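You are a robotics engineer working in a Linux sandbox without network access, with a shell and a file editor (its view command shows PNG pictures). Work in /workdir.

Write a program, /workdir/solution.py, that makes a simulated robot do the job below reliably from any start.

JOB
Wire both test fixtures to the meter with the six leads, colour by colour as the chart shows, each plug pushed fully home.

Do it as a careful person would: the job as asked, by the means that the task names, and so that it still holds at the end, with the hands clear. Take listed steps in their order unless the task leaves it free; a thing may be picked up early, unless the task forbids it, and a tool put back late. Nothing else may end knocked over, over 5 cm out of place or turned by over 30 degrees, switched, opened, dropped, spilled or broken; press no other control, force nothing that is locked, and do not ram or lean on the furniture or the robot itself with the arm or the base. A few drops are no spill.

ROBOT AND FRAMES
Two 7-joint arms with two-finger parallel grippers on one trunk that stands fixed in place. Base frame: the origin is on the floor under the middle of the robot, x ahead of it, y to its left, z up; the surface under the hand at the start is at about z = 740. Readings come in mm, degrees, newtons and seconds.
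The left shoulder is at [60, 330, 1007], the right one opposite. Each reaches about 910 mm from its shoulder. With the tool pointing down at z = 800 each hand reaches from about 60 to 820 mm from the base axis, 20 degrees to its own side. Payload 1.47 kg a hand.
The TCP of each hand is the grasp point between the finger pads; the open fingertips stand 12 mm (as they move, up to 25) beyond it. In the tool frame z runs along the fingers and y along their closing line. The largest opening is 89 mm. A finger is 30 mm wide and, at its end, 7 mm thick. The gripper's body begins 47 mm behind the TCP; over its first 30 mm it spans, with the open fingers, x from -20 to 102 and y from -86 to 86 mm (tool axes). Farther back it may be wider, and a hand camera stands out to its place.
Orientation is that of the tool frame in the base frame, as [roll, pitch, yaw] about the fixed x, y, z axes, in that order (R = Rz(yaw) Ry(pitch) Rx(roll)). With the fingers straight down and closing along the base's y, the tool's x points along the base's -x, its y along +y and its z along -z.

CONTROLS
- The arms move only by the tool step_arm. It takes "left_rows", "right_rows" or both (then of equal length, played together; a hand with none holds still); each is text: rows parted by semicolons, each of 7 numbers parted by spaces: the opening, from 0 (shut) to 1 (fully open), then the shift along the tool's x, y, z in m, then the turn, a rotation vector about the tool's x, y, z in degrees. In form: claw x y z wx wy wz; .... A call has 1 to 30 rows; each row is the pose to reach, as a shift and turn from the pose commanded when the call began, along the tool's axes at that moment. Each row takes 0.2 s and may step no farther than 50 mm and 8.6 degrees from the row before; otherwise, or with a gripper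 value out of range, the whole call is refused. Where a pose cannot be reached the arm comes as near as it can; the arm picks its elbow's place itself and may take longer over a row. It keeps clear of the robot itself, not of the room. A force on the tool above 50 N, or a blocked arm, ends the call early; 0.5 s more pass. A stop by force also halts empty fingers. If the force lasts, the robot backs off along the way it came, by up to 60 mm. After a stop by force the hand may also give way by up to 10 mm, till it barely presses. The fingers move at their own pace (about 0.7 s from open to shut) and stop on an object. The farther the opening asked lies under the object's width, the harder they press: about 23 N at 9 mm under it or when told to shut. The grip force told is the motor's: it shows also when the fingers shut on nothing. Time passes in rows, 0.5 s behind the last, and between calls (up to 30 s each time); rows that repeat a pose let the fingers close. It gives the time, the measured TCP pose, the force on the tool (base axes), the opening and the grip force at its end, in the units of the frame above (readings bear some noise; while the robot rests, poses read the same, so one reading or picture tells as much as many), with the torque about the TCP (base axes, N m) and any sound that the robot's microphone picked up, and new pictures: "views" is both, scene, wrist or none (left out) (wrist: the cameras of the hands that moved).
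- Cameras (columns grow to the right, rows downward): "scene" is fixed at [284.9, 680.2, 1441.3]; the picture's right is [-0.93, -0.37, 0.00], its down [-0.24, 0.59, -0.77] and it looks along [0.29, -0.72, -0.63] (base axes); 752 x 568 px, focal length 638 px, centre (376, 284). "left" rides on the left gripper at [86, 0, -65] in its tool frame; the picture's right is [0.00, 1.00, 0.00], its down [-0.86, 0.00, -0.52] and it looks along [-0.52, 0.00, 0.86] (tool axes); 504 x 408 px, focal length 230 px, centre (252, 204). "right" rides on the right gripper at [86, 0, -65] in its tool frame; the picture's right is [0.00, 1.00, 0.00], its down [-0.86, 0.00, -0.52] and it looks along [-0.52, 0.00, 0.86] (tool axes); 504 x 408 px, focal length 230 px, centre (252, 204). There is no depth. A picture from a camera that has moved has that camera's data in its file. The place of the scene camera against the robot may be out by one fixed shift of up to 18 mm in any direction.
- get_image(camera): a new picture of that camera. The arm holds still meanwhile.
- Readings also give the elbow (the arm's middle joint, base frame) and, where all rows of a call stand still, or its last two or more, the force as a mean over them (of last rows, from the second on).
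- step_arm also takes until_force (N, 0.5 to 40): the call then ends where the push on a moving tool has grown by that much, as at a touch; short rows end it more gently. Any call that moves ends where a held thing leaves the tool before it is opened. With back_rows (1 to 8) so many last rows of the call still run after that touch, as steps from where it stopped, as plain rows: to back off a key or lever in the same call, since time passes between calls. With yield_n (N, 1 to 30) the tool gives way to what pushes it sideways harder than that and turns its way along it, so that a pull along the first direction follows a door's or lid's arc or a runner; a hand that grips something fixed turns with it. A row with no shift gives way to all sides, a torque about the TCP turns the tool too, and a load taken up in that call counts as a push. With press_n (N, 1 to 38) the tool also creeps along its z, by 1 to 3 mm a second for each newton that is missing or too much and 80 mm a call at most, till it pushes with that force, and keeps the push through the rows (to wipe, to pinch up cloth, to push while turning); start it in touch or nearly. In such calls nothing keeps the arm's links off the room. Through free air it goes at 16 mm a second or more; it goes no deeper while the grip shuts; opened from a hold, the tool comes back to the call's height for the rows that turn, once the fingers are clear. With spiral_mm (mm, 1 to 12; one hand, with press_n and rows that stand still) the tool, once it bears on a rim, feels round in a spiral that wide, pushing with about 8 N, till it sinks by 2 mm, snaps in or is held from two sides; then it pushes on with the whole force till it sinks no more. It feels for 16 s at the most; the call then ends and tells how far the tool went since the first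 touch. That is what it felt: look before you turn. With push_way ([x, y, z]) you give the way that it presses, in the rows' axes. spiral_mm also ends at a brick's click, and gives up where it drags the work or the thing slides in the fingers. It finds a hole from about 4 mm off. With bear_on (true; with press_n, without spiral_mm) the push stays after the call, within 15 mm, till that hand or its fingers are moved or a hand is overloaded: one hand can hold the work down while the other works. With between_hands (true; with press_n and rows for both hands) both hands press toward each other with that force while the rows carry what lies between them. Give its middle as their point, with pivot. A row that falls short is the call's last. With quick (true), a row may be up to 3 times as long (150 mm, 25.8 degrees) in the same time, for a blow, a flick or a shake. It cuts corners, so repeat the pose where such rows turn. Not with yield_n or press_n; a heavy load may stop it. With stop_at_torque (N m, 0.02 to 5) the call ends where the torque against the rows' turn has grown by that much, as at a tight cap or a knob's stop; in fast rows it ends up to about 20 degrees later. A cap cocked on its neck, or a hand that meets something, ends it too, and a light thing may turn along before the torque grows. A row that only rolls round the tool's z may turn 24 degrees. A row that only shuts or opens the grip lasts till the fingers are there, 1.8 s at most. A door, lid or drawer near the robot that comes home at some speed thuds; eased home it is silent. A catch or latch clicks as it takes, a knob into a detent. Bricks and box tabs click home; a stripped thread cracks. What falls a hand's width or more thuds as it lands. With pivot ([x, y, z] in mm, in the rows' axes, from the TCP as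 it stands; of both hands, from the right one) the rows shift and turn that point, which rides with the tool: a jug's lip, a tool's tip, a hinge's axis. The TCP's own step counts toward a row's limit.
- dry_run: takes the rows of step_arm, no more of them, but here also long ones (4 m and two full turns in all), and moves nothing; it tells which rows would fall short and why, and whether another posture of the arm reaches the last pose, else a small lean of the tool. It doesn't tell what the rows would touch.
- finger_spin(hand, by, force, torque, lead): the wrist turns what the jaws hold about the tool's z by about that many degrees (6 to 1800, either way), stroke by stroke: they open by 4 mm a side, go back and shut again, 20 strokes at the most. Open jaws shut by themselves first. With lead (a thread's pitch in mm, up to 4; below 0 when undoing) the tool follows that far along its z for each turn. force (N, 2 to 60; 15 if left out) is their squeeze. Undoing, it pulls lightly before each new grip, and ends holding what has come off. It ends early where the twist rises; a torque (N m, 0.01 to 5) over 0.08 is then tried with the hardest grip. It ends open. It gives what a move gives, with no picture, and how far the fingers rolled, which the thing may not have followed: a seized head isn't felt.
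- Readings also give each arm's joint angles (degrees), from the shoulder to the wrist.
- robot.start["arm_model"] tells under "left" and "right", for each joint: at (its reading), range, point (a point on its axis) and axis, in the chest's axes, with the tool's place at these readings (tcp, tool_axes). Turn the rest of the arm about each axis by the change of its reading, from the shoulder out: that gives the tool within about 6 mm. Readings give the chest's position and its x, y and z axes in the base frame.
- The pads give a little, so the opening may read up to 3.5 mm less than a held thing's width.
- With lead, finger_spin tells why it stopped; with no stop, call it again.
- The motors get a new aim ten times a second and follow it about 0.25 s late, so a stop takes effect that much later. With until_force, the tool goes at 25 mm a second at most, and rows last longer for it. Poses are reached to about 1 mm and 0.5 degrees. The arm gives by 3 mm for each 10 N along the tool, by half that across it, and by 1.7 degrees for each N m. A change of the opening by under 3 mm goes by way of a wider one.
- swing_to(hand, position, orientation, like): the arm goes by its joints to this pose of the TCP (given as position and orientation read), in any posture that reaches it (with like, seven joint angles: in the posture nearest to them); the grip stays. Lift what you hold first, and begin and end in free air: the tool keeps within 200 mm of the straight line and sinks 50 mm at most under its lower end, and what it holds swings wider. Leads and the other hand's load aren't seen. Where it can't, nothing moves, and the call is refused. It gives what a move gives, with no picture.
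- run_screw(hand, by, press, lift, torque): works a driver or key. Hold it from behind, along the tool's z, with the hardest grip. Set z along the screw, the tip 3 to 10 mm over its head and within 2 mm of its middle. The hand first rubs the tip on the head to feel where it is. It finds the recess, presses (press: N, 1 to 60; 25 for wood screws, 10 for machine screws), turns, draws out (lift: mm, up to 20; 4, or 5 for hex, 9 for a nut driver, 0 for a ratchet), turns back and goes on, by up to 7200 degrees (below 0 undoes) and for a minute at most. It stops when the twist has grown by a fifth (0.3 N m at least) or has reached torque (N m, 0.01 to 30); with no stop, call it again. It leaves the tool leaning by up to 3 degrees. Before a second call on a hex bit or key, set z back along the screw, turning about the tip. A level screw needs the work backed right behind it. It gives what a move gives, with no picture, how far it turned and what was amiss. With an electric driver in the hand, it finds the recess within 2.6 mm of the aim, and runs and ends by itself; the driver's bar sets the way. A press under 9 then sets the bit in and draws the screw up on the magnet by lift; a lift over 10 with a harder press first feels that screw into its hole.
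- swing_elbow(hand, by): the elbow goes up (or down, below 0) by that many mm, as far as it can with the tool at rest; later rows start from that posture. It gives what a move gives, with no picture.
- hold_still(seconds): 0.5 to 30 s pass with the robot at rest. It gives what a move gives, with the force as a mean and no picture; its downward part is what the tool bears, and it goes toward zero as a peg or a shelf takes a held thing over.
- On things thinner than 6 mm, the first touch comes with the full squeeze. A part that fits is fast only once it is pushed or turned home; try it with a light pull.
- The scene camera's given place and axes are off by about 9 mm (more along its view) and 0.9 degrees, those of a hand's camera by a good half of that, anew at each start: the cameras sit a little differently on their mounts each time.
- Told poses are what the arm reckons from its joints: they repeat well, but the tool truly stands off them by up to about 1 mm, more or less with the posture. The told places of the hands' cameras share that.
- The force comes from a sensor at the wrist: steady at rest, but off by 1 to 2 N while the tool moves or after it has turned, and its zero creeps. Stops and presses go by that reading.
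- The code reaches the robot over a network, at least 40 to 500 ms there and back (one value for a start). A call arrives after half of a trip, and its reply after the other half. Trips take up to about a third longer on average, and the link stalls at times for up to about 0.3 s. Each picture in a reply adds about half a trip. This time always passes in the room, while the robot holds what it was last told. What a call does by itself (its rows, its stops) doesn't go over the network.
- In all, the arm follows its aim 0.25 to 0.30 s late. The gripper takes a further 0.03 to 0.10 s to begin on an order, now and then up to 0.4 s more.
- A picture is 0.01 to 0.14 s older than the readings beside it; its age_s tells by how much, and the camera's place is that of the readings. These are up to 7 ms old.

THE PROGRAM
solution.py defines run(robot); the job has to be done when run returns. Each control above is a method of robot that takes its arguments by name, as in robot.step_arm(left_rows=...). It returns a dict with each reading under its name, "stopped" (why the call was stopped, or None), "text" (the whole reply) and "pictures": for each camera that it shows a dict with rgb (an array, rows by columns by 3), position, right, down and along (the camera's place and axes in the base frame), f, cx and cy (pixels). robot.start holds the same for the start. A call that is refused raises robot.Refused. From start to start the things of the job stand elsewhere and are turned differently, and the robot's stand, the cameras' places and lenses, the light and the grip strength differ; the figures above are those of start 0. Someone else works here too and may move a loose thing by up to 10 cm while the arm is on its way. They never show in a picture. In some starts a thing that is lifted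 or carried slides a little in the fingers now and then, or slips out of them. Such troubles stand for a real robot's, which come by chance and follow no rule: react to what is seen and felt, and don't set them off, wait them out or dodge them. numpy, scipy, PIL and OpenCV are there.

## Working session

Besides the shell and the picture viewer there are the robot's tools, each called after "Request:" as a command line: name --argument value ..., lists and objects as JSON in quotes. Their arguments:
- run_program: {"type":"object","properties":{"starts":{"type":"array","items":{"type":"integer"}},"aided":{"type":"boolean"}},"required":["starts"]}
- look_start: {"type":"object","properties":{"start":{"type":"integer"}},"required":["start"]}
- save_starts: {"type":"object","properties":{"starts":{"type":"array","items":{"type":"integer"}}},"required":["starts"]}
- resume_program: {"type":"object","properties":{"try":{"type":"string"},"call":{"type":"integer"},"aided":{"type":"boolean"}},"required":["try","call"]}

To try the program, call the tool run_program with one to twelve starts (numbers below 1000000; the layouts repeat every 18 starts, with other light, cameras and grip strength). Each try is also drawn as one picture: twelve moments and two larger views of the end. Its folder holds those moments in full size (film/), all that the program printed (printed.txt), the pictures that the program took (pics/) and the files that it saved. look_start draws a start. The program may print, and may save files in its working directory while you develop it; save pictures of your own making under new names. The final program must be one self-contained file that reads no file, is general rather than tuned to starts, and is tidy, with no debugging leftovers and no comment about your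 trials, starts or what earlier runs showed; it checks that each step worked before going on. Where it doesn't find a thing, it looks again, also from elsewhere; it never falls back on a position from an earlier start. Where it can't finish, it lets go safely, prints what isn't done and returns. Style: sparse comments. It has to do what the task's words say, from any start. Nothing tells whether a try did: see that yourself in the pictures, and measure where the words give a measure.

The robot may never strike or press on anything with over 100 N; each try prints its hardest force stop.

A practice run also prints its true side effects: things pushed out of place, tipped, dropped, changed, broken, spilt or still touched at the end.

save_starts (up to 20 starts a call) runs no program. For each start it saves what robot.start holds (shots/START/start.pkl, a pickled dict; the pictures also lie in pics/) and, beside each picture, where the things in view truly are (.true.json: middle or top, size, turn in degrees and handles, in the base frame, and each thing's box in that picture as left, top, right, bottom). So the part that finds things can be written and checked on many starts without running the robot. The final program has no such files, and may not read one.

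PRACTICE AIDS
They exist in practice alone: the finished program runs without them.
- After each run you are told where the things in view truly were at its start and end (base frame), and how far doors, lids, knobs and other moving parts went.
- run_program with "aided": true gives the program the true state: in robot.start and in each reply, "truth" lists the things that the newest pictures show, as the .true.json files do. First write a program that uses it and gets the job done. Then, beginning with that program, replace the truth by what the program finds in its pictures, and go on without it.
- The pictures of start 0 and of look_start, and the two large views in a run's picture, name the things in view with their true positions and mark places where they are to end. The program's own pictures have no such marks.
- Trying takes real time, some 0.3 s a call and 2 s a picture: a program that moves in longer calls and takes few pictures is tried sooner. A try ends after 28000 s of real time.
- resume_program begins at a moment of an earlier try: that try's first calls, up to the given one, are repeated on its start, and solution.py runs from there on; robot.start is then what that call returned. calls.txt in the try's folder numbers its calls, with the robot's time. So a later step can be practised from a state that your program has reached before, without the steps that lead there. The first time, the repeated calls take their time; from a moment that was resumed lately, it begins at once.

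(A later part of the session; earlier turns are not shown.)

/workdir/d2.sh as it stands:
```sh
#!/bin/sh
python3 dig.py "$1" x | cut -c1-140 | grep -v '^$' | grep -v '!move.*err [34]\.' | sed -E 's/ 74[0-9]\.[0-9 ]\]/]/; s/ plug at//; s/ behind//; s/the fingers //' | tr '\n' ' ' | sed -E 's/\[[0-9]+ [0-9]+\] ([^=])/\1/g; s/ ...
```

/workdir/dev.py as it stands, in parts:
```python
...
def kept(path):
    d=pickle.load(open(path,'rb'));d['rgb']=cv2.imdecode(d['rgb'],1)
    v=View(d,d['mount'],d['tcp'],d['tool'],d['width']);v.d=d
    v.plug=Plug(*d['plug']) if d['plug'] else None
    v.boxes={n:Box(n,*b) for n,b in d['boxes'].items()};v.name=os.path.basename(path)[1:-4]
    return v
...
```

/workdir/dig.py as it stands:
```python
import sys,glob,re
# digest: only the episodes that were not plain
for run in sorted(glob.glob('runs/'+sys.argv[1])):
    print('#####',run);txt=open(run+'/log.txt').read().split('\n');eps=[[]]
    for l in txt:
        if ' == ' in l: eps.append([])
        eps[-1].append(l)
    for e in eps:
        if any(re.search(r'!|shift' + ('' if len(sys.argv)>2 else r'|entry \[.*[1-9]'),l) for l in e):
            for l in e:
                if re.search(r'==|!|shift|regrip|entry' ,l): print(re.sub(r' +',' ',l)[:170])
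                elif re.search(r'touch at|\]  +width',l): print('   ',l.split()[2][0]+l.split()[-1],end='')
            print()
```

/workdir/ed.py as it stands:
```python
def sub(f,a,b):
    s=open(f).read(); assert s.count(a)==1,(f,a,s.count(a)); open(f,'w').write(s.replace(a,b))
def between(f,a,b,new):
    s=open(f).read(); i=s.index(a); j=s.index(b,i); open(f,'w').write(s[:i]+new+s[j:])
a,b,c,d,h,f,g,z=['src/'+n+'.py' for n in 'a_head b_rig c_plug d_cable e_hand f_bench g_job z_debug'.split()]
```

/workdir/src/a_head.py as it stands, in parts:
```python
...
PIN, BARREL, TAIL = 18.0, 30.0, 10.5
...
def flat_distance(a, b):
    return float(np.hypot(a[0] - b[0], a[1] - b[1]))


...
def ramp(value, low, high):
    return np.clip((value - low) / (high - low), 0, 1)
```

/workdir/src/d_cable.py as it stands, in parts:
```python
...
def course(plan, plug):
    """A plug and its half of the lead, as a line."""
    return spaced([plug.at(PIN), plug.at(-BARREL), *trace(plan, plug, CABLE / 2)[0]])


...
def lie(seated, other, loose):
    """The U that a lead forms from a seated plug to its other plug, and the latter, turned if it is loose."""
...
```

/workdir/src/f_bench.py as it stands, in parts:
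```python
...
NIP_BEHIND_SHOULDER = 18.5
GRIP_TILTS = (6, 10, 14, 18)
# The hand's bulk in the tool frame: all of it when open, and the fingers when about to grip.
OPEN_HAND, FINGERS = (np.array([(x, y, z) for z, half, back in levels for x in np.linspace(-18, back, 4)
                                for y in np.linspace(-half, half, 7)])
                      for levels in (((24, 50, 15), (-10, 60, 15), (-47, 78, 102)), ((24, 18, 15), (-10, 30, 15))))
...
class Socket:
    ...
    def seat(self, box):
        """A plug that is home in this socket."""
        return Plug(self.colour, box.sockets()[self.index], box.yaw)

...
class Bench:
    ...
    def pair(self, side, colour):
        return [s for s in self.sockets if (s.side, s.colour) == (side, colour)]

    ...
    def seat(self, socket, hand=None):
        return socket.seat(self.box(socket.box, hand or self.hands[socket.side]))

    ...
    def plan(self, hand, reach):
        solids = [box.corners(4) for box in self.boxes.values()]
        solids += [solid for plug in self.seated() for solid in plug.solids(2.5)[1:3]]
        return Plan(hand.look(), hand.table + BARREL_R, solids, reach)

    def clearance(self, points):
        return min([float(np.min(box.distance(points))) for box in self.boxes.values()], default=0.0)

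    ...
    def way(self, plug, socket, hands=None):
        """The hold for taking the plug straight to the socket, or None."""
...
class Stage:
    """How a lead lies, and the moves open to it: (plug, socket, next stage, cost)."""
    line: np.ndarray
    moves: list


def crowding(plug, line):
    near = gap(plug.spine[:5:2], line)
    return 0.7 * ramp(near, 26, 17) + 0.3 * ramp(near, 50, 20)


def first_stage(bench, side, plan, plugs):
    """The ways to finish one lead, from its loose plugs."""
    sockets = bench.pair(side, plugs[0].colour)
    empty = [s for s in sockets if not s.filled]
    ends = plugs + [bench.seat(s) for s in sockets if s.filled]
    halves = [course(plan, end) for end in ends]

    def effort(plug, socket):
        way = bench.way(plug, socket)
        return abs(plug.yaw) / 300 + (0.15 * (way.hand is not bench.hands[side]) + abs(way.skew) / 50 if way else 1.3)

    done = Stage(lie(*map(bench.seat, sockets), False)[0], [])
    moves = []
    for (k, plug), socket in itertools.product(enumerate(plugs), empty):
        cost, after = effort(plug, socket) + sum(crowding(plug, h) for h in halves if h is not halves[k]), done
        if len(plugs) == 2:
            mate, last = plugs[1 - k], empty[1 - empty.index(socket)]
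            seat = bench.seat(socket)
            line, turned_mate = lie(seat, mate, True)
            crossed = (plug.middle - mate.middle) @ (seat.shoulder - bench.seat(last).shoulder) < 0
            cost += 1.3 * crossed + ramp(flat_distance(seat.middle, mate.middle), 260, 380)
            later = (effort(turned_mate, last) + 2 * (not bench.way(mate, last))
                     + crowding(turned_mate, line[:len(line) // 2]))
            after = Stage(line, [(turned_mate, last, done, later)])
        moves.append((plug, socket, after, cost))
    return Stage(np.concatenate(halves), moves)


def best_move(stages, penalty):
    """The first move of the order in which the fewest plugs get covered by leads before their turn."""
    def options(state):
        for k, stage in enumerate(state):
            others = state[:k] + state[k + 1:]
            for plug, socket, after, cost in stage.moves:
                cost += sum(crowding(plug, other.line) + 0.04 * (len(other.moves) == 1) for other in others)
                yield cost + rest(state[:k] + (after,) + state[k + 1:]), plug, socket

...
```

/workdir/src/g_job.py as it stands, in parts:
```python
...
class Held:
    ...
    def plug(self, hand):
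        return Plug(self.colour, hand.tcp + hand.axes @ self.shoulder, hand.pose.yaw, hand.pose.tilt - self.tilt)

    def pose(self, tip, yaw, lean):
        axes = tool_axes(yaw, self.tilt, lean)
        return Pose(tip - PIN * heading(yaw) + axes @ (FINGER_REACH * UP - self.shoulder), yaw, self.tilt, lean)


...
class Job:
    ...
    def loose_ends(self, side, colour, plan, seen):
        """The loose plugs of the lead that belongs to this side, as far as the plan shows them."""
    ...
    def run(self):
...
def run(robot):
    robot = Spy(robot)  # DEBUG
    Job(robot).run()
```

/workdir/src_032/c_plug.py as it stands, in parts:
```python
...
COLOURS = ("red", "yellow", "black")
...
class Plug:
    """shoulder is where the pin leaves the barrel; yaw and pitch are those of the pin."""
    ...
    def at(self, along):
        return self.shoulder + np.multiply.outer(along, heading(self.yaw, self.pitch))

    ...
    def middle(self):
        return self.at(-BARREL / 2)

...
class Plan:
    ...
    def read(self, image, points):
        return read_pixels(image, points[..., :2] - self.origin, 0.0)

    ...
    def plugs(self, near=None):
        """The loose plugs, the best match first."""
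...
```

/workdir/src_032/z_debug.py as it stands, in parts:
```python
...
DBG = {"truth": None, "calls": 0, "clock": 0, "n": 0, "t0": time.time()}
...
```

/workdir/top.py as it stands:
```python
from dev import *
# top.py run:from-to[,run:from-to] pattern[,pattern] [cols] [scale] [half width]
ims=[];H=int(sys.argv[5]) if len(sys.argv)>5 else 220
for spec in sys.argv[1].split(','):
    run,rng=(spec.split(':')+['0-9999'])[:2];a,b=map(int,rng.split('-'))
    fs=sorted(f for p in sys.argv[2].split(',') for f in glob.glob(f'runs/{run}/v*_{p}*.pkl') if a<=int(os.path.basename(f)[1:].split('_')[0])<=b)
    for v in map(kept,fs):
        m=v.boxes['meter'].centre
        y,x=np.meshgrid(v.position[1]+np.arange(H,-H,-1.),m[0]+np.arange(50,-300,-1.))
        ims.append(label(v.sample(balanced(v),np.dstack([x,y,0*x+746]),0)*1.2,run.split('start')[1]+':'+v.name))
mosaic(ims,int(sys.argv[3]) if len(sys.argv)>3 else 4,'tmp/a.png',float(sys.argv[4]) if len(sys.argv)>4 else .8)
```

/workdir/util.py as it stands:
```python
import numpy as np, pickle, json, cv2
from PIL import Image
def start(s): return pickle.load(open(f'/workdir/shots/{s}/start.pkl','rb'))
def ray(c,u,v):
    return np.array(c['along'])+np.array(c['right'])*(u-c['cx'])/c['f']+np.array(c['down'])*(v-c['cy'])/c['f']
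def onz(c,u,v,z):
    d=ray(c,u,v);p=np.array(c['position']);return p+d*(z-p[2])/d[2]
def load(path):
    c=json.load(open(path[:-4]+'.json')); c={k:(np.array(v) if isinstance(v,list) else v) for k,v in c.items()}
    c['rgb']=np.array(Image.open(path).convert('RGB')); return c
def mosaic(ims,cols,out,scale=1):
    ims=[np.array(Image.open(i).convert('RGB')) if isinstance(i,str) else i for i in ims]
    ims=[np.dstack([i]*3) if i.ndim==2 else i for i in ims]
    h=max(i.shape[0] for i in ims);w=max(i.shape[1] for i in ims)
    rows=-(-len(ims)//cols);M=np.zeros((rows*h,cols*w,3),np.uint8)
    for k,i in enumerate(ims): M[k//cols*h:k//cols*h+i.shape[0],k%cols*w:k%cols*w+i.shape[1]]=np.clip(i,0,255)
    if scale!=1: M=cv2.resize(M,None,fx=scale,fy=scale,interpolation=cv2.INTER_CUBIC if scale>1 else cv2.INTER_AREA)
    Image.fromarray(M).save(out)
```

```bash
cd /workdir && ./d2.sh '034_start148' 230 | head -40; python3 top.py 034_start148:0-330 over 4 0.85 230
```

```text
# runs/034_start148 
[99] yellow meter B [566.2 -13.5] -15.0 shift: right hold 215, skew 0 tilt 1 room 9.0, by [ 19.1 -108.3 0. ] yaw -81 turn 0 t1.8 w2.4 
[118] yellow meter B [529.2 -23.8] 30.0 right tilt 6 skew 0 room -1.0 entry None shift: right hold 180, skew 0 tilt 1 room 4.3, by [ 0. -50. 0.] yaw -117 turn 0 t1.5 w2.0 
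[140] yellow meter B [502.8 -51.5] 30.0 right tilt 6 skew 0 room -1.0 entry [ 33. -15.] t13.6!SETBACK came down on something 
[179] yellow meter B [502.8 -51.2] 30.0 shift: right hold 170, skew 0 tilt 1 room 15.8, by [ 0. -50. 0.] yaw -110 turn 0 t1.7 w2.4 
[200] yellow meter B [482.2 -83.2] 35.0 right tilt 6 skew 0 room -1.0 entry [ 3. -15.] t11.0!SETBACK came down on something 
[217] yellow meter B [481. -84.] 35.0 shift: right hold 190, skew 0 tilt 1 room 6.0, by [ 41.8 -49.8 0. ] yaw -69 turn 0 t1.6 w2.0 
[238] yellow meter B [ 478.2 -107.8] 50.0 right tilt 6 skew 0 room -1.0 entry [15. -9.] t11.8!SETBACK came down on something 
[275] yellow meter B [471.8 -99.5] 15.0 shift: right hold 150, skew 0 tilt 1 room 46.8, by [ 58.1 -159.7 0. ] yaw -104 turn 0 t1.9 w2.0 
[294] yellow meter B [ 460. -236.8] 50.0 right tilt 6 skew -12 room -1.0 entry [21. -6.] t1.2 t1.4 w12.8!SETBACK the plug sits badly in the fingers !not joined 
[332] yellow fixture A3 [493.8 256.] 10.0 left tilt 6 skew 0 room 14.0 entry [0. 0.] t1.4 w12.8!not joined 
[364] yellow meter A [508.8 189.] 15.0 left tilt 6 skew 0 room 19.6 entry [0. 0.] t1.3 w12.8!not joined 
[396] red meter A [559.8 296.] 0.0 left tilt 6 skew 0 room 31.9 entry [0. 0.] t1.2 w12.8!not joined 
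[461] black meter A [ 438. -200.8] 80.0 left tilt 6 skew 0 room -1.0 entry [0. 0.] t1.4 w12.8!slide -2.4 0.6 width 12.8 
[520] yellow meter B [ 549. -107.8] -40.0 right tilt 6 skew 0 room -1.0 entry None shift: right hold 130, skew 0 tilt 1 room 4.3, by [-121.2 -70. 0. ] yaw -90 turn 0 t5.0!SETBACK came down on something 
[535] yellow meter B [ 547.2 -108.2] -35.0 shift: right hold 105, skew 0 tilt 1 room -1.0, by [-75.2 -27.4 0. ] yaw -77 turn 0 t4.6!SETBACK came down on something 
[549] yellow meter B [ 547. -108.2] -40.0 right tilt 6 skew 0 room -1.0 entry None shift: right hold 160, skew 0 tilt 1 room -1.0, by [-115. -199.2 0. ] yaw -71 turn 0 t4.6!SETBACK came down on something 
[564] yellow meter B [ 547. -109.] -40.0 shift: right hold 50, skew 0 tilt 1 room -1.0, by [-179.3 87.9 0. ] yaw -69 turn 60 t4.9!SETBACK came down on something 
[577] yellow meter B [ 546. -108.2] -40.0 right tilt 6 skew 0 room -1.0 entry [-63. -36.] t7.2!SETBACK came down on something 
[592] yellow meter B [ 545.5 -109.8] -45.0 shift: right hold 120, skew 0 tilt 1 room -1.0, by [-121.2 -70. 0. ] yaw -92 turn 0 t4.2!SETBACK came down on something 
[605] yellow meter B [ 545.5 -109.8] -45.0 right tilt 6 skew 0 room -1.0 entry None shift: left hold 45, skew 0 tilt 1 room -1.0, by [-40.1 -2.2 0. ] yaw -62 turn -13 t4.4!SETBACK came down on something 
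[625] yellow meter B [ 546. -109.8] -45.0 !SETBACK the lead can't be drawn anywhere 
[633] yellow meter B [ 546. -109.8] -45.0 right tilt 6 skew 0 room -1.0 entry None !SETBACK the lead can't be drawn anywhere 
[644] yellow meter B [ 545.2 -109.5] -45.0 !SETBACK the lead can't be drawn anywhere 
[652] yellow meter B [ 546. -109.8] -45.0 right tilt 6 skew 0 room -1.0 entry None !SETBACK the lead can't be drawn anywhere 
[663] yellow meter B [ 546. -109.8] -45.0 shift: left hold 160, skew 0 tilt 1 room -1.0, by [-128.6 -153.2 0. ] yaw 87 turn 0 t7.1!SETBACK came down on something 
[680] yellow meter B [ 545.5 -108.8] -45.0 right tilt 6 skew 0 room -1.0 entry None shift: right hold 75, skew 0 tilt 1 room -1.0, by [-38.2 -11. 0. ] yaw -73 turn -19 t7.9!SETBACK came down on something 
[695] yellow meter B [ 544. -109.] -40.0 shift: right hold 125, skew 0 tilt 1 room -1.0, by [-117.5 -42.8 0. ] yaw -93 turn 0 t4.2!SETBACK came down on something 
[720] yellow meter B [ 544. -109.] -40.0 right tilt 6 skew 0 room -1.0 entry None !SETBACK the lead can't be drawn anywhere 
[731] yellow meter B [ 544. -109.8] -40.0 !SETBACK the lead can't be drawn anywhere 
[739] yellow meter B [ 544. -109.] -40.0 right tilt 6 skew 0 room -1.0 entry None shift: left hold 45, skew 0 tilt 1 room -1.0, by [-54.6 8.1 0. ] yaw -62 turn -16 t4.8!SETBACK came down on something 
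[758] yellow meter B [ 543. -109.] -45.0 !SETBACK the lead can't be drawn anywhere 
[766] yellow meter B [ 543. -109.] -40.0 right tilt 6 skew 0 room -1.0 entry None !SETBACK the lead can't be drawn anywhere 
[777] yellow meter B [ 543. -109.] -40.0 !SETBACK the lead can't be drawn anywhere 
[785] yellow meter B [ 543. -109.] -40.0 right tilt 6 skew 0 room -1.0 entry None !SETBACK the lead can't be drawn anywhere 
[796] yellow meter B [ 543. -109.] -40.0 !SETBACK the lead can't be drawn anywhere 
[806] yellow meter B [ 545. -111.2] -40.0 right tilt 6 skew 0 room -1.0 entry None !SETBACK the lead can't be drawn anywhere 
[817] yellow meter B [ 543. -109.] -40.0 !SETBACK the lead can't be drawn anywhere 
[825] yellow meter B [ 543. -109.] -40.0 right tilt 6 skew 0 room -1.0 entry None !SETBACK the lead can't be drawn anywhere !box meter [-1. -0.5 0. ] 0.2 
```

View /workdir/tmp/a.png

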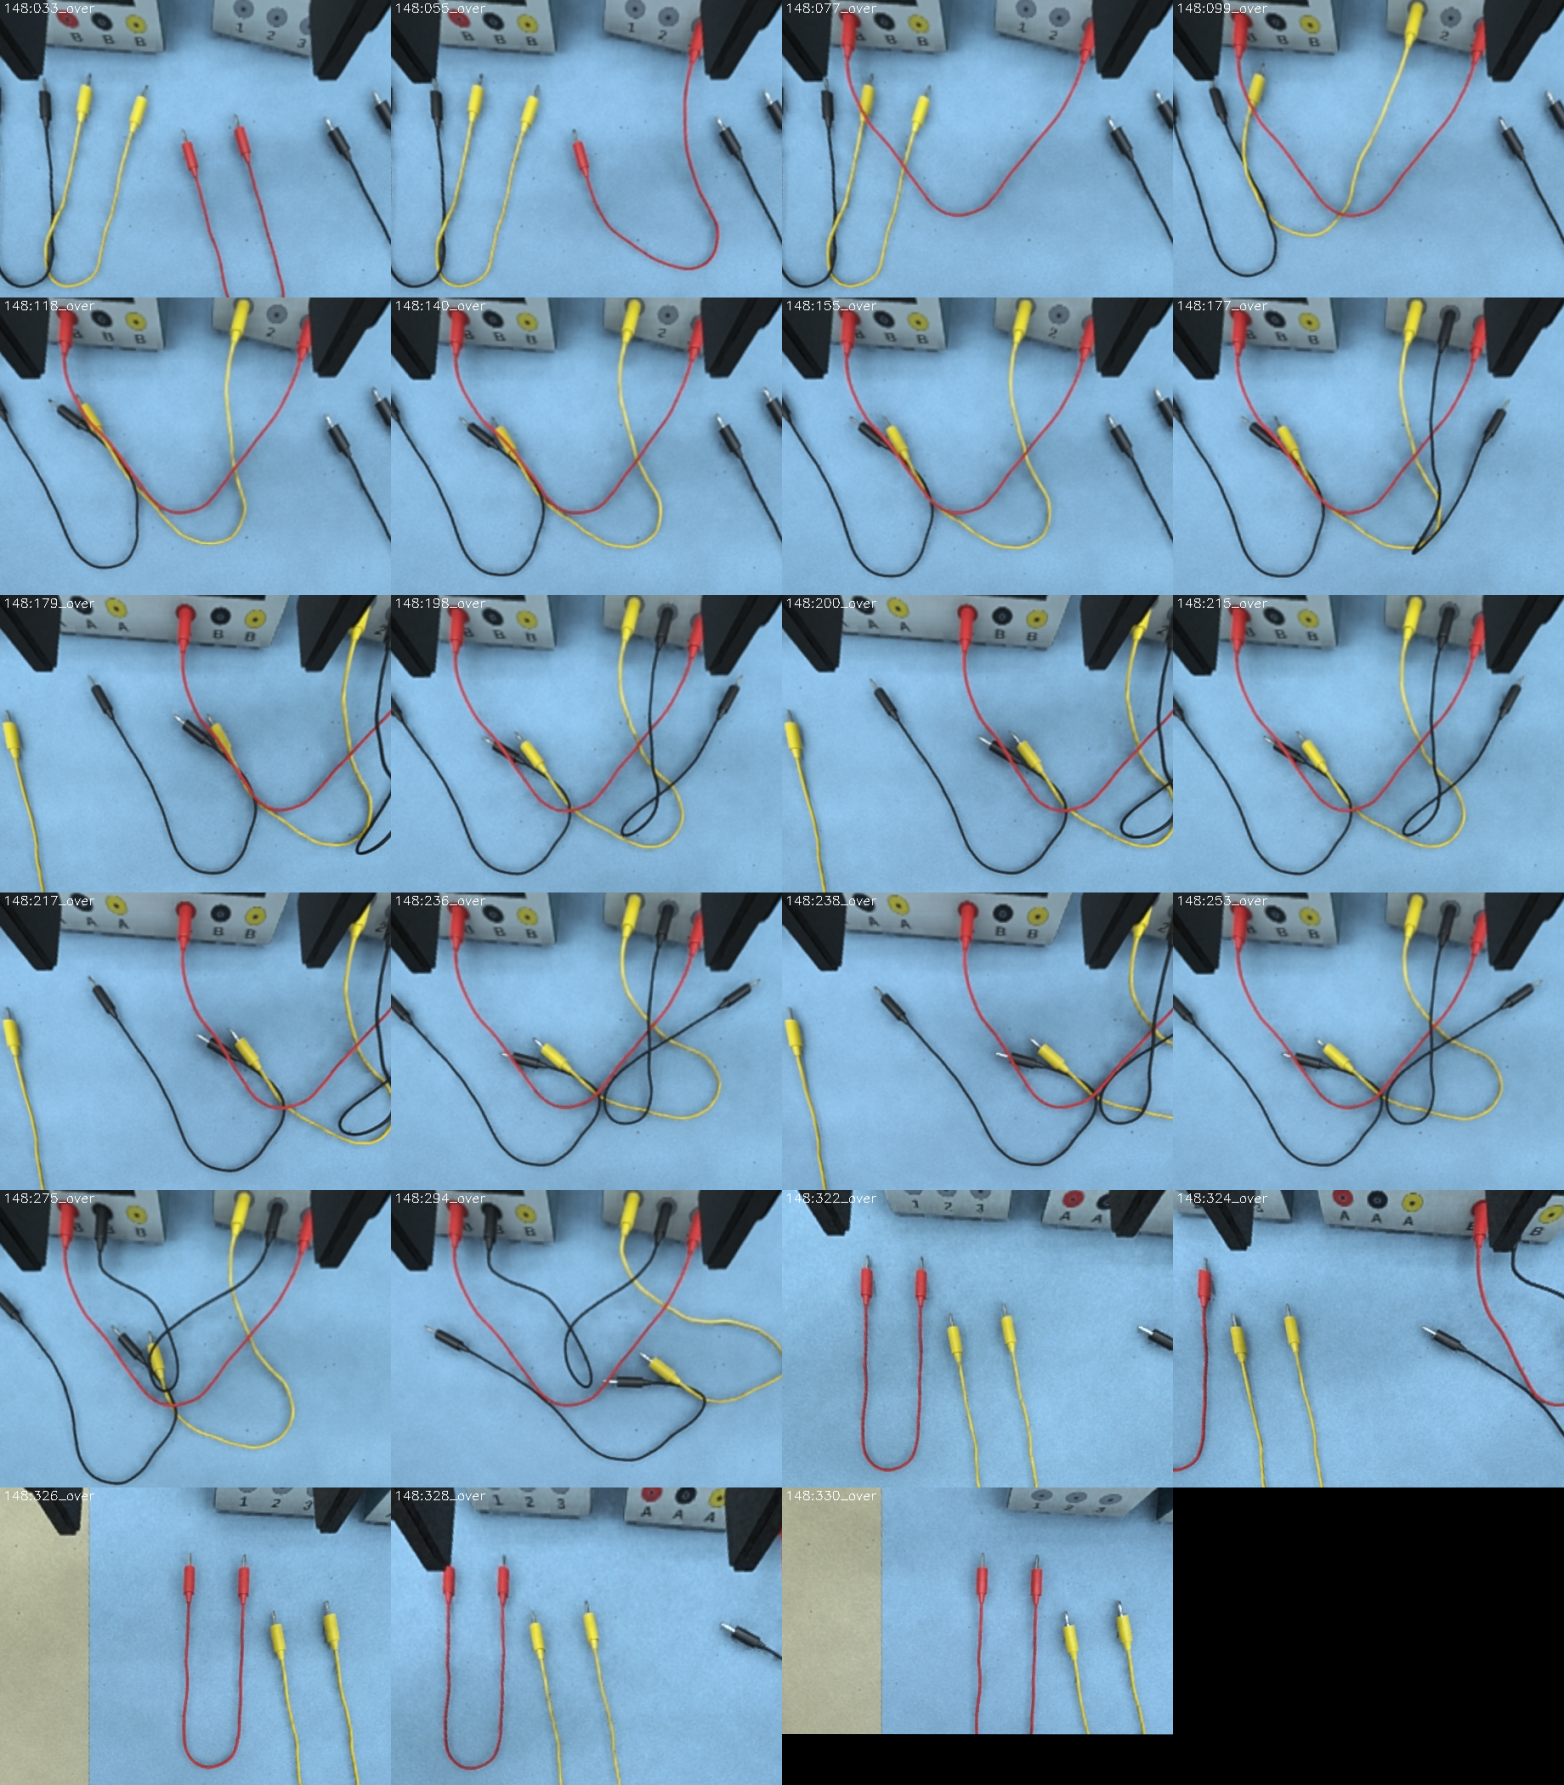

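```bash
cd /workdir && ls t*.py | tr '\n' ' '; grep -l "best_move" t*.py; cat > t30.py <<'EOF'
import glob,re,sys,numpy as np,collections
# how the mate moves when its partner is seated
R=collections.defaultdict(list)
for f in sorted(glob.glob('runs/0*/log.txt')):
    n=int(f.split('/')[1][:3]);lay=int(f.split('start')[1].split('/')[0].split('_')[0])%18
    if n<23: continue
    blks=re.split(r'\n(?=\[\d+ \d+\] == )',open(f).read())
    def seen(b,c):
        ls=[l for l in b.split('\n') if ' seen %s('%c in l]
        return [np.array(p,float) for p in re.findall(r'[rby]\((-?\d+),(-?\d+),(-?\d+)\|([\d.]+)\)',ls[0])] if ls else []
    done=set()
    for a,b in zip(blks,blks[1:]):
        m=re.search(r'== (\w)\w+ plug at (\w+) (.)\S* \[ *(\S+) +(\S+)',b)
        c,box,side=m.group(1,2,3);p=np.array(m.group(4,5),float)
        if 'snap' not in b or (c,side) in done: continue
        done.add((c,side))
        s=sorted(seen(a,c),key=lambda q:np.linalg.norm(q[:2]-p))
        if len(s)<2 or not seen(b,c): continue
        q=s[1];r=min(seen(b,c),key=lambda r:np.linalg.norm(r[:2]-q[:2]))
        R[lay,side,c,box,int(round(p[1],-1)//20)].append(np.r_[p,q[:3],(r-q)[:3]])
for k in sorted(R):
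    v=np.median(R[k],0)
    if k[1]=='B' and np.hypot(*v[5:7])>10: print(k[:4],len(R[k]),v.astype(int))
EOF
python3 t30.py
```

```text
t1.py t10.py t11.py t12.py t13.py t14.py t2.py t20.py t21.py t22.py t23.py t24.py t25.py t26.py t27.py t28.py t29.py t3.py t4.py t5.py t6.py t7.py t8.py t9.py top.py t11.py
(1, 'B', 'b', 'fixture') 2 [ 527 -460  507 -400   20   18    8  -80]
(2, 'B', 'b', 'fixture') 3 [ 426 -337  412 -275   15   25   14  -85]
(3, 'B', 'y', 'fixture') 4 [602 -53 617   9 -10   8   6   5]
(4, 'B', 'b', 'fixture') 8 [ 535 -371  504 -315   30   17   14  -75]
(4, 'B', 'y', 'fixture') 7 [540 -80 554 -17 -10  15   3  -5]
(5, 'B', 'b', 'fixture') 5 [ 541 -410  536 -348    0   43   46  -15]
(6, 'B', 'b', 'fixture') 2 [ 553 -505  557 -438  -15   18    4  -40]
(6, 'B', 'b', 'fixture') 1 [ 554 -505  558 -439  -15   19    5  -40]
(10, 'B', 'y', 'meter') 5 [ 541  -38  528 -100  -10   13   -5   65]
(11, 'B', 'b', 'fixture') 3 [ 567 -539  564 -476    5   25   11  -70]
(12, 'B', 'b', 'fixture') 2 [ 540 -433  523 -372   15   22    8  -82]
(14, 'B', 'b', 'meter') 1 [ 519 -178  509 -240  -10    5  -13  -40]
(14, 'B', 'b', 'meter') 2 [ 535 -137  573 -164   17   13   -7   -7]
(15, 'B', 'b', 'meter') 3 [ 445 -253  439 -316   -5   -8   11  -50]
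(16, 'B', 'y', 'meter') 1 [ 557 -156  545 -219  -10    9  -11   25]
```

```bash
cd /workdir && cat t11.py; sed -n 1,200p src/z_debug.py | grep -n "def KEEP" -A12
```

```text
from dev import *
class R: pass
r=R();r.start=start(9);r.Refused=KeyError
J=Job(r)
for side,n in (('A','033'),('B','135')):
    v=kept(f'runs/007_start9/v{n}_over.pkl');h=J.hands[side];h.boxes=v.boxes;h.table=v.d['table'];J.bench.boxes.update(v.boxes);h.look=lambda v=v:v
for side in 'AB':
    t=time.time();h=J.hands[side]
    P=J.bench.plan(h,380)
    L={c:(P,J.loose_ends(side,c,P)) for c in COLOURS};t1=time.time()
    p,s=best_move([first_stage(J.bench,side,*l) for l in L.values()],lambda p:0);t2=time.time()
    print(p,s,t1-t,t2-t1)
    for c in COLOURS:
      for p in L[c][1]:
        t=time.time();room=Room(P,p,130);H=list(J.bench.holds(h,p,room.cable));s=J.bench.pair(side,c)[0]
        print(c,round(room_for(room,p)),len(H),J.bench.free_spot(room,p,s,h,H[5][0]).nip-H[5][0].nip,time.time()-t)
43:def KEEP(tag, view, hand, plug=None, extra=None):
44-    DBG["n"] += 1
45-    d = dict(rgb=cv2.imencode(".png", view.rgb.astype(np.uint8))[1], f=view.f, cx=view.centre[0] + .5, cy=view.centre[1] + .5, position=view.told_position,
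46-             right=view.told_axes[:, 0], down=view.told_axes[:, 1], along=view.told_axes[:, 2], mount=hand.mount, tcp=view.tcp, tool=view.tool,
47-             width=view.width, side=hand.side, table=hand.table, boxes={n: (b.centre, b.yaw) for n, b in {**DBG['job'].bench.boxes, **hand.boxes}.items()},
48-             plug=plug and (plug.colour, plug.shoulder, plug.yaw, plug.pitch), truth=DBG["truth"], extra=extra)
49-    pickle.dump(d, open("v%03d_%s.pkl" % (DBG["calls"], tag), "wb"))
50-
51-
52-def CHECK(tag, plug):
53-    c = plug.at(-9.5)
54-    T = [t for t in DBG["truth"] or [] if t["name"] == plug.colour + " plug" and np.linalg.norm(t["centre"] - c) < 25]
55-    s = ""
```

```bash
cd /workdir && cat > t31.py <<'EOF'
# t31.py [layouts] : planned order from the first overview of side B, for two runs of each layout
import sys
exec(open('dev.py').read())
import re
from multiprocessing import Pool
LOG=lambda *a:None;DBG={}
class R: pass
def job_for(run,v):
    S=int(run.split('start')[1]);r=R();r.start=start(S%18);r.Refused=KeyError
    J=Job(r)
    for h in J.hands.values(): h.boxes=dict(v.boxes);h.table=v.d['table'];h.look=lambda v=v:v
    J.bench.boxes.update(v.boxes)
    for c,s,y in v.d['extra']: min(J.bench.sockets,key=lambda k:flat_distance(J.bench.seat(k).shoulder,s)).filled=True
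    return J
def order(run,side='B',f=None):
    v=kept(f or sorted(glob.glob(run+'/v*_over.pkl'))[0]);J=job_for(run,v)
    P=J.bench.plan(J.hands[side],380);seen=P.plugs()
    st=[first_stage(J.bench,side,P,e) for e in (J.loose_ends(side,c,P,seen) for c in COLOURS) if e]
    out=[]
    while any(s.moves for s in st):
        p,s=best_move(st,lambda p:0)
        for k,x in enumerate(st):
            for m in x.moves:
                if m[0] is p and m[1] is s: st[k]=m[2];own=m[3];cr=sum(crowding(p,o.line) for o in st if o is not m[2])
        out.append('%s%.0f>%s(%.1f+%.1f)'%(p.colour[0],p.middle[1],s.box[0],own,cr))
    return ' '.join(out)
if __name__=='__main__':
    runs=[r for L in (map(int,sys.argv[1:]) if sys.argv[1:] else range(18)) for r in [r for r in sorted(glob.glob('runs/0[23]*_start*')) if re.search(r'start(\d+)$',r) and int(r.split('start')[1])%18==L and r[5:8] in ('023','024','032','033','034') and glob.glob(r+'/v*_over.pkl')][-1:]]
    with Pool(4) as p:
        for r,o in zip(runs,p.map(order,runs)): print(int(r.split('start')[1])%18,o)
EOF
nproc; time python3 t31.py | tee tmp/order0.txt
```

```text
2
0 r-290>B(0.0+0.1) r-227>m(0.0+0.0) y-157>B(0.0+0.0) y-94>m(0.1+0.4) b-394>B(0.0+0.0) b-331>m(0.0+0.2)
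1 y-191>B(0.0+0.0) y-127>m(0.0+0.0) r-332>B(0.1+0.0) r-276>m(0.0+1.0) b-461>B(0.3+0.0) b-401>m(0.1+0.0)
2 r-226>B(0.1+0.1) r-164>m(0.0+0.0) y-98>B(0.0+0.0) y-37>m(0.0+1.0) b-337>B(0.1+0.0) b-276>m(0.1+0.0)
3 y-54>B(0.1+0.0) y9>m(0.1+0.0) b-254>m(0.1+0.1) r-211>B(0.1+0.2) r-160>m(0.0+1.0) b-317>B(0.1+0.0)
4 r-203>B(0.1+0.0) r-141>m(0.0+0.0) y-80>B(0.1+0.0) y-16>m(0.0+1.0) b-370>B(0.3+0.0) b-315>m(0.1+0.0)
5 r-321>B(0.1+0.0) r-267>m(0.0+0.0) y-183>B(0.1+0.2) b-409>B(0.0+0.0) b-347>m(0.0+0.0)
6 r-325>m(0.1+0.0) y-228>B(0.0+0.1) r-379>B(0.1+0.3) y-164>m(0.1+0.2) b-506>B(0.0+0.0) b-442>m(0.0+0.1)
7 y-197>B(0.0+0.0) y-133>m(0.1+0.0) r-338>B(0.0+0.1) r-275>m(0.0+0.9) b-342>m(0.5+0.2) b-400>B(0.2+0.0)
8 r-394>B(0.0+0.1) y-275>B(0.1+0.1) b-439>m(0.0+0.7) r-330>m(0.3+0.2) b-503>B(0.1+0.2) y-217>m(0.1+0.9)
9 y-140>B(0.0+0.0) y-77>m(0.1+0.0) r-326>B(0.0+0.0) r-263>m(0.0+1.0) b-363>B(0.1+0.0) b-319>m(0.3+0.1)
10 y-37>m(0.0+0.0) r-277>B(0.1+0.0) y-99>B(0.0+0.0) r-223>m(0.0+0.5) b-424>B(0.0+0.0) b-366>m(0.0+0.1)
11 r-395>B(0.1+0.0) y-282>B(0.1+0.0) y-221>m(0.0+0.0) r-333>m(0.0+0.2) b-540>B(0.0+0.0) b-476>m(0.1+0.0)
12 y-150>B(0.0+0.0) y-91>m(0.1+0.0) r-325>B(0.0+0.1) r-261>m(0.0+1.0) b-432>B(0.1+0.0) b-371>m(0.0+0.0)
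13 r-161>m(0.0+0.0) y-84>B(0.1+0.1) r-221>B(0.1+0.1) y-9>m(0.1+0.2) b-352>B(0.1+0.0) b-294>m(0.0+0.1)
14 r-213>B(0.1+0.0) y-89>B(0.1+0.0) y-26>m(0.1+0.0) r-155>m(0.1+0.1) b-239>B(0.0+0.0) b-177>m(0.0+2.0)
15 y-57>B(0.0+0.0) y7>m(0.1+0.0) b-254>m(0.3+0.1) b-318>B(0.2+0.0) r-195>B(0.0+0.3) r-131>m(0.1+0.2)
16 y-156>m(0.0+0.0) r-291>m(0.1+0.1) y-219>B(0.2+0.2) b-466>B(0.0+0.0) b-403>m(0.0+0.0) r-347>B(0.1+0.1)
17 r-354>B(0.0+0.0) y-230>B(0.1+0.0) y-168>m(0.1+0.0) r-297>m(0.0+0.1) b-470>B(0.1+0.0) b-409>m(0.2+1.0)
real	0m25.704s
user	0m46.981s
sys	0m0.654s
```

```bash
cd /workdir && cp -r src src_034 && cat > e3.py <<'EOF'
from ed import *
sub(f,'''            later = (effort(turned_mate, last) + 2 * (not bench.way(mate, last))
                     + crowding(turned_mate, line[:len(line) // 2]))''','''            crept_mate = Plug(mate.colour, mate.at(CREEP), mate.yaw)
            later = (effort(turned_mate, last) + 2 * (not bench.way(mate, last)) + (not bench.way(crept_mate, last))
                     + crowding(turned_mate, line[:len(line) // 2]))''')
sub(f,'''GRIP_TILTS = (6, 10, 14, 18)
''','''GRIP_TILTS = (6, 10, 14, 18)
# How far a stiff cable pushes its loose plug ahead when the other one is carried off.
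CREEP = 20.0
''')
EOF
python3 e3.py && python3 t31.py > tmp/order1.txt; diff tmp/order0.txt tmp/order1.txt
```

```text
(no output)
```

```bash
cd /workdir && cat > t32.py <<'EOF'
exec(open('t31.py').read().split("if __name__")[0])
run='runs/034_start148'
for n in (33,77,99):
    v=kept(run+'/v%03d_over.pkl'%n);J=job_for(run,v);B=J.bench
    P=B.plan(J.hands['B'],380);ps=[p for p in P.plugs() if p.colour=='yellow' and abs(p.middle[1]+14)<10]
    s=B.pair('B','yellow')[1]
    print(n,ps[0].middle,ps[0].yaw,B.clearance(ps[0].middle),[(lambda w:w and (w.hand.side[0],w.pose.tilt,w.skew))(B.way(Plug('yellow',ps[0].at(k),ps[0].yaw),s)) for k in (0,10,20,30,40)])
EOF
python3 t32.py
```

```text
33 [552.8 -15.2 746.1] -10.0 64.64648692500155 [('r', 6, 0), ('r', 6, 0), ('r', 6, 0), ('r', 6, 0), ('r', 6, 0)]
77 [553.5 -15.8 746.1] -10.0 63.858909541617976 [('r', 10, 0), None, None, None, None]
99 [566.2 -13.5 746.1] -15.0 51.329635394385456 [None, None, None, None, None]
```

```bash
cd /workdir && cp src_034/f_bench.py src/ && cat > e3.py <<'EOF'
from ed import *
sub(f,'''    """How a lead lies, and the moves open to it: (plug, socket, next stage, cost)."""
    line: np.ndarray
    moves: list
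''','''    """How a lead lies, its seated plugs, and the moves open to it: (plug, socket, next stage, cost)."""
    line: np.ndarray
    seated: list
    moves: list

    def hindrance(self, plug):
        """How much this lead is in the way of taking a plug of another."""
        return crowding(plug, self.line) + sum(ramp(flat_distance(plug.middle, s.middle), 80, 55) for s in self.seated)
''')
sub(f,'''    ends = plugs + [bench.seat(s) for s in sockets if s.filled]
    halves = [course(plan, end) for end in ends]
''','''    seats, seated = list(map(bench.seat, sockets)), [bench.seat(s) for s in sockets if s.filled]
    halves = [course(plan, end) for end in plugs + seated]
''')
sub(f,'done = Stage(lie(*map(bench.seat, sockets), False)[0], [])','done = Stage(lie(*seats, False)[0], seats, [])')
sub(f,'after = Stage(line, [(turned_mate','after = Stage(line, [seat], [(turned_mate')
sub(f,'return Stage(np.concatenate(halves), moves)','return Stage(np.concatenate(halves), seated, moves)')
sub(f,'sum(crowding(plug, other.line) + 0.04','sum(other.hindrance(plug) + 0.04')
EOF
python3 e3.py && sed -i 's/sum(crowding(p,o.line)/sum(o.hindrance(p)/' t31.py && python3 t31.py > tmp/order1.txt; diff tmp/order0.txt tmp/order1.txt
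```

```text
1,3c1,3
< 0 r-290>B(0.0+0.1) r-227>m(0.0+0.0) y-157>B(0.0+0.0) y-94>m(0.1+0.4) b-394>B(0.0+0.0) b-331>m(0.0+0.2)
< 1 y-191>B(0.0+0.0) y-127>m(0.0+0.0) r-332>B(0.1+0.0) r-276>m(0.0+1.0) b-461>B(0.3+0.0) b-401>m(0.1+0.0)
< 2 r-226>B(0.1+0.1) r-164>m(0.0+0.0) y-98>B(0.0+0.0) y-37>m(0.0+1.0) b-337>B(0.1+0.0) b-276>m(0.1+0.0)
---
> 0 r-290>B(0.0+0.1) y-94>m(0.0+0.0) r-227>m(0.0+0.0) y-157>B(0.6+0.0) b-394>B(0.0+0.0) b-331>m(0.0+0.3)
> 1 r-332>B(0.1+0.0) y-127>m(0.0+0.0) r-276>m(0.0+0.0) y-191>B(0.8+0.2) b-461>B(0.3+0.0) b-401>m(0.1+0.0)
> 2 y-98>B(0.0+0.0) y-37>m(0.0+0.0) r-226>B(0.1+0.1) r-164>m(0.0+1.0) b-337>B(0.1+0.0) b-276>m(0.1+0.0)
5c5
< 4 r-203>B(0.1+0.0) r-141>m(0.0+0.0) y-80>B(0.1+0.0) y-16>m(0.0+1.0) b-370>B(0.3+0.0) b-315>m(0.1+0.0)
---
> 4 r-203>B(0.1+0.0) y-16>m(0.0+0.0) r-141>m(0.0+0.0) y-80>B(1.0+0.0) b-370>B(0.3+0.0) b-315>m(0.1+0.0)
7,12c7,12
< 6 r-325>m(0.1+0.0) y-228>B(0.0+0.1) r-379>B(0.1+0.3) y-164>m(0.1+0.2) b-506>B(0.0+0.0) b-442>m(0.0+0.1)
< 7 y-197>B(0.0+0.0) y-133>m(0.1+0.0) r-338>B(0.0+0.1) r-275>m(0.0+0.9) b-342>m(0.5+0.2) b-400>B(0.2+0.0)
< 8 r-394>B(0.0+0.1) y-275>B(0.1+0.1) b-439>m(0.0+0.7) r-330>m(0.3+0.2) b-503>B(0.1+0.2) y-217>m(0.1+0.9)
< 9 y-140>B(0.0+0.0) y-77>m(0.1+0.0) r-326>B(0.0+0.0) r-263>m(0.0+1.0) b-363>B(0.1+0.0) b-319>m(0.3+0.1)
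< 10 y-37>m(0.0+0.0) r-277>B(0.1+0.0) y-99>B(0.0+0.0) r-223>m(0.0+0.5) b-424>B(0.0+0.0) b-366>m(0.0+0.1)
< 11 r-395>B(0.1+0.0) y-282>B(0.1+0.0) y-221>m(0.0+0.0) r-333>m(0.0+0.2) b-540>B(0.0+0.0) b-476>m(0.1+0.0)
---
> 6 r-325>m(0.1+0.0) y-228>B(0.0+0.1) r-379>B(0.1+0.6) y-164>m(0.1+0.2) b-506>B(0.0+0.0) b-442>m(0.0+0.1)
> 7 r-275>m(0.0+0.0) y-197>B(0.0+0.0) r-338>B(0.1+0.5) y-133>m(0.1+0.8) b-342>m(0.5+0.2) b-400>B(0.2+0.0)
> 8 r-394>B(0.0+0.1) y-275>B(0.1+0.1) y-217>m(0.1+0.0) b-439>m(0.0+0.8) r-330>m(0.3+1.2) b-503>B(0.1+0.2)
> 9 r-326>B(0.0+0.0) y-77>m(0.0+0.0) r-263>m(0.0+0.0) y-140>B(1.0+0.2) b-363>B(0.1+0.0) b-319>m(0.3+0.1)
> 10 r-277>B(0.1+0.0) y-37>m(0.0+0.0) y-99>B(0.0+0.0) r-223>m(0.0+0.5) b-424>B(0.0+0.0) b-366>m(0.0+0.8)
> 11 r-395>B(0.1+0.0) y-282>B(0.1+0.0) y-221>m(0.0+0.0) r-333>m(0.0+1.1) b-540>B(0.0+0.0) b-476>m(0.1+0.0)
14c14
< 13 r-161>m(0.0+0.0) y-84>B(0.1+0.1) r-221>B(0.1+0.1) y-9>m(0.1+0.2) b-352>B(0.1+0.0) b-294>m(0.0+0.1)
---
> 13 r-161>m(0.0+0.0) y-84>B(0.1+0.1) b-294>m(0.5+0.0) r-221>B(0.1+0.0) y-9>m(0.1+0.2) b-352>B(0.2+0.0)
16c16
< 15 y-57>B(0.0+0.0) y7>m(0.1+0.0) b-254>m(0.3+0.1) b-318>B(0.2+0.0) r-195>B(0.0+0.3) r-131>m(0.1+0.2)
---
> 15 r-195>B(0.0+0.0) y-57>B(0.0+0.0) y7>m(0.1+0.0) b-254>m(0.3+0.3) r-131>m(0.1+0.9) b-318>B(0.2+0.0)
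18c18
< 17 r-354>B(0.0+0.0) y-230>B(0.1+0.0) y-168>m(0.1+0.0) r-297>m(0.0+0.1) b-470>B(0.1+0.0) b-409>m(0.2+1.0)
---
> 17 b-409>m(0.1+0.0) r-354>B(0.0+0.0) b-470>B(0.1+0.0) y-230>B(0.1+1.0) y-168>m(0.1+0.1) r-297>m(0.0+1.0)
```

```bash
cd /workdir && cat > e4.py <<'EOF'
from ed import *
sub(f,'''        return crowding(plug, self.line) + sum(ramp(flat_distance(plug.middle, s.middle), 80, 55) for s in self.seated)
''','''        beneath = sum(ramp(flat_distance(plug.at(PIN), seat.at(-BARREL)), 30, 18) for seat in self.seated)
        return crowding(plug, self.line) + beneath
''')
EOF
python3 e4.py && python3 t31.py > tmp/order1.txt; diff tmp/order0.txt tmp/order1.txt; for r in runs/02[3-6]_* runs/03[2-4]_*; do s=${r##*start}; echo $((s%18)) $(wc -l < $r/calls.txt); done | sort -n | awk '{a[$1]=a[$1]" "$2} END{for(k=0;k<18;k++) print k":"a[k]}'
```

```text
1,3c1,3
< 0 r-290>B(0.0+0.1) r-227>m(0.0+0.0) y-157>B(0.0+0.0) y-94>m(0.1+0.4) b-394>B(0.0+0.0) b-331>m(0.0+0.2)
< 1 y-191>B(0.0+0.0) y-127>m(0.0+0.0) r-332>B(0.1+0.0) r-276>m(0.0+1.0) b-461>B(0.3+0.0) b-401>m(0.1+0.0)
< 2 r-226>B(0.1+0.1) r-164>m(0.0+0.0) y-98>B(0.0+0.0) y-37>m(0.0+1.0) b-337>B(0.1+0.0) b-276>m(0.1+0.0)
---
> 0 r-290>B(0.0+0.1) y-94>m(0.0+0.0) r-227>m(0.0+0.0) y-157>B(0.6+0.0) b-394>B(0.0+0.0) b-331>m(0.0+0.2)
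> 1 r-332>B(0.1+0.0) y-127>m(0.0+0.0) r-276>m(0.0+0.0) y-191>B(0.8+0.2) b-461>B(0.3+0.0) b-401>m(0.1+0.0)
> 2 y-98>B(0.0+0.0) y-37>m(0.0+0.0) r-226>B(0.1+0.1) r-164>m(0.0+1.0) b-337>B(0.1+0.0) b-276>m(0.1+0.0)
5c5
< 4 r-203>B(0.1+0.0) r-141>m(0.0+0.0) y-80>B(0.1+0.0) y-16>m(0.0+1.0) b-370>B(0.3+0.0) b-315>m(0.1+0.0)
---
> 4 r-203>B(0.1+0.0) y-16>m(0.0+0.0) r-141>m(0.0+0.0) y-80>B(1.0+0.0) b-370>B(0.3+0.0) b-315>m(0.1+0.0)
8c8
< 7 y-197>B(0.0+0.0) y-133>m(0.1+0.0) r-338>B(0.0+0.1) r-275>m(0.0+0.9) b-342>m(0.5+0.2) b-400>B(0.2+0.0)
---
> 7 r-275>m(0.0+0.0) y-197>B(0.0+0.0) r-338>B(0.1+0.1) y-133>m(0.1+0.8) b-342>m(0.5+0.2) b-400>B(0.2+0.0)
10c10
< 9 y-140>B(0.0+0.0) y-77>m(0.1+0.0) r-326>B(0.0+0.0) r-263>m(0.0+1.0) b-363>B(0.1+0.0) b-319>m(0.3+0.1)
---
> 9 y-77>m(0.0+0.0) r-263>m(0.0+0.0) y-140>B(1.0+0.0) r-326>B(0.1+0.0) b-363>B(0.1+0.0) b-319>m(0.3+0.1)
12c12
< 11 r-395>B(0.1+0.0) y-282>B(0.1+0.0) y-221>m(0.0+0.0) r-333>m(0.0+0.2) b-540>B(0.0+0.0) b-476>m(0.1+0.0)
---
> 11 r-395>B(0.1+0.0) y-282>B(0.1+0.0) y-221>m(0.0+0.0) r-333>m(0.0+0.3) b-540>B(0.0+0.0) b-476>m(0.1+0.0)
16c16
< 15 y-57>B(0.0+0.0) y7>m(0.1+0.0) b-254>m(0.3+0.1) b-318>B(0.2+0.0) r-195>B(0.0+0.3) r-131>m(0.1+0.2)
---
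> 15 r-195>B(0.0+0.0) y-57>B(0.0+0.0) b-254>m(0.3+0.3) r-131>m(0.1+0.0) b-318>B(0.2+0.0) y7>m(0.1+0.5)
18c18
< 17 r-354>B(0.0+0.0) y-230>B(0.1+0.0) y-168>m(0.1+0.0) r-297>m(0.0+0.1) b-470>B(0.1+0.0) b-409>m(0.2+1.0)
---
> 17 b-409>m(0.1+0.0) r-354>B(0.0+0.0) b-470>B(0.1+0.0) y-230>B(0.1+1.0) y-168>m(0.1+0.1) r-297>m(0.0+0.1)
0: 333 354 361
1: 292 300 326
2: 299 323 470
3: 333 357 366 374 376
4: 1033 339 419 434 454 465 535 539 807
5: 151 337 351 362 363 378
6: 299 307 469
7: 298 302 319
8: 306 350 351 356 371 401 538 595
9: 315 337 357 361 404
10: 362 416 417 427 457 902
11: 301 325 467
12: 298 322
13: 284 305 308 365
14: 348 353 384 387 439
15: 354 382 446
16: 292 340
17: 284 298 359
```

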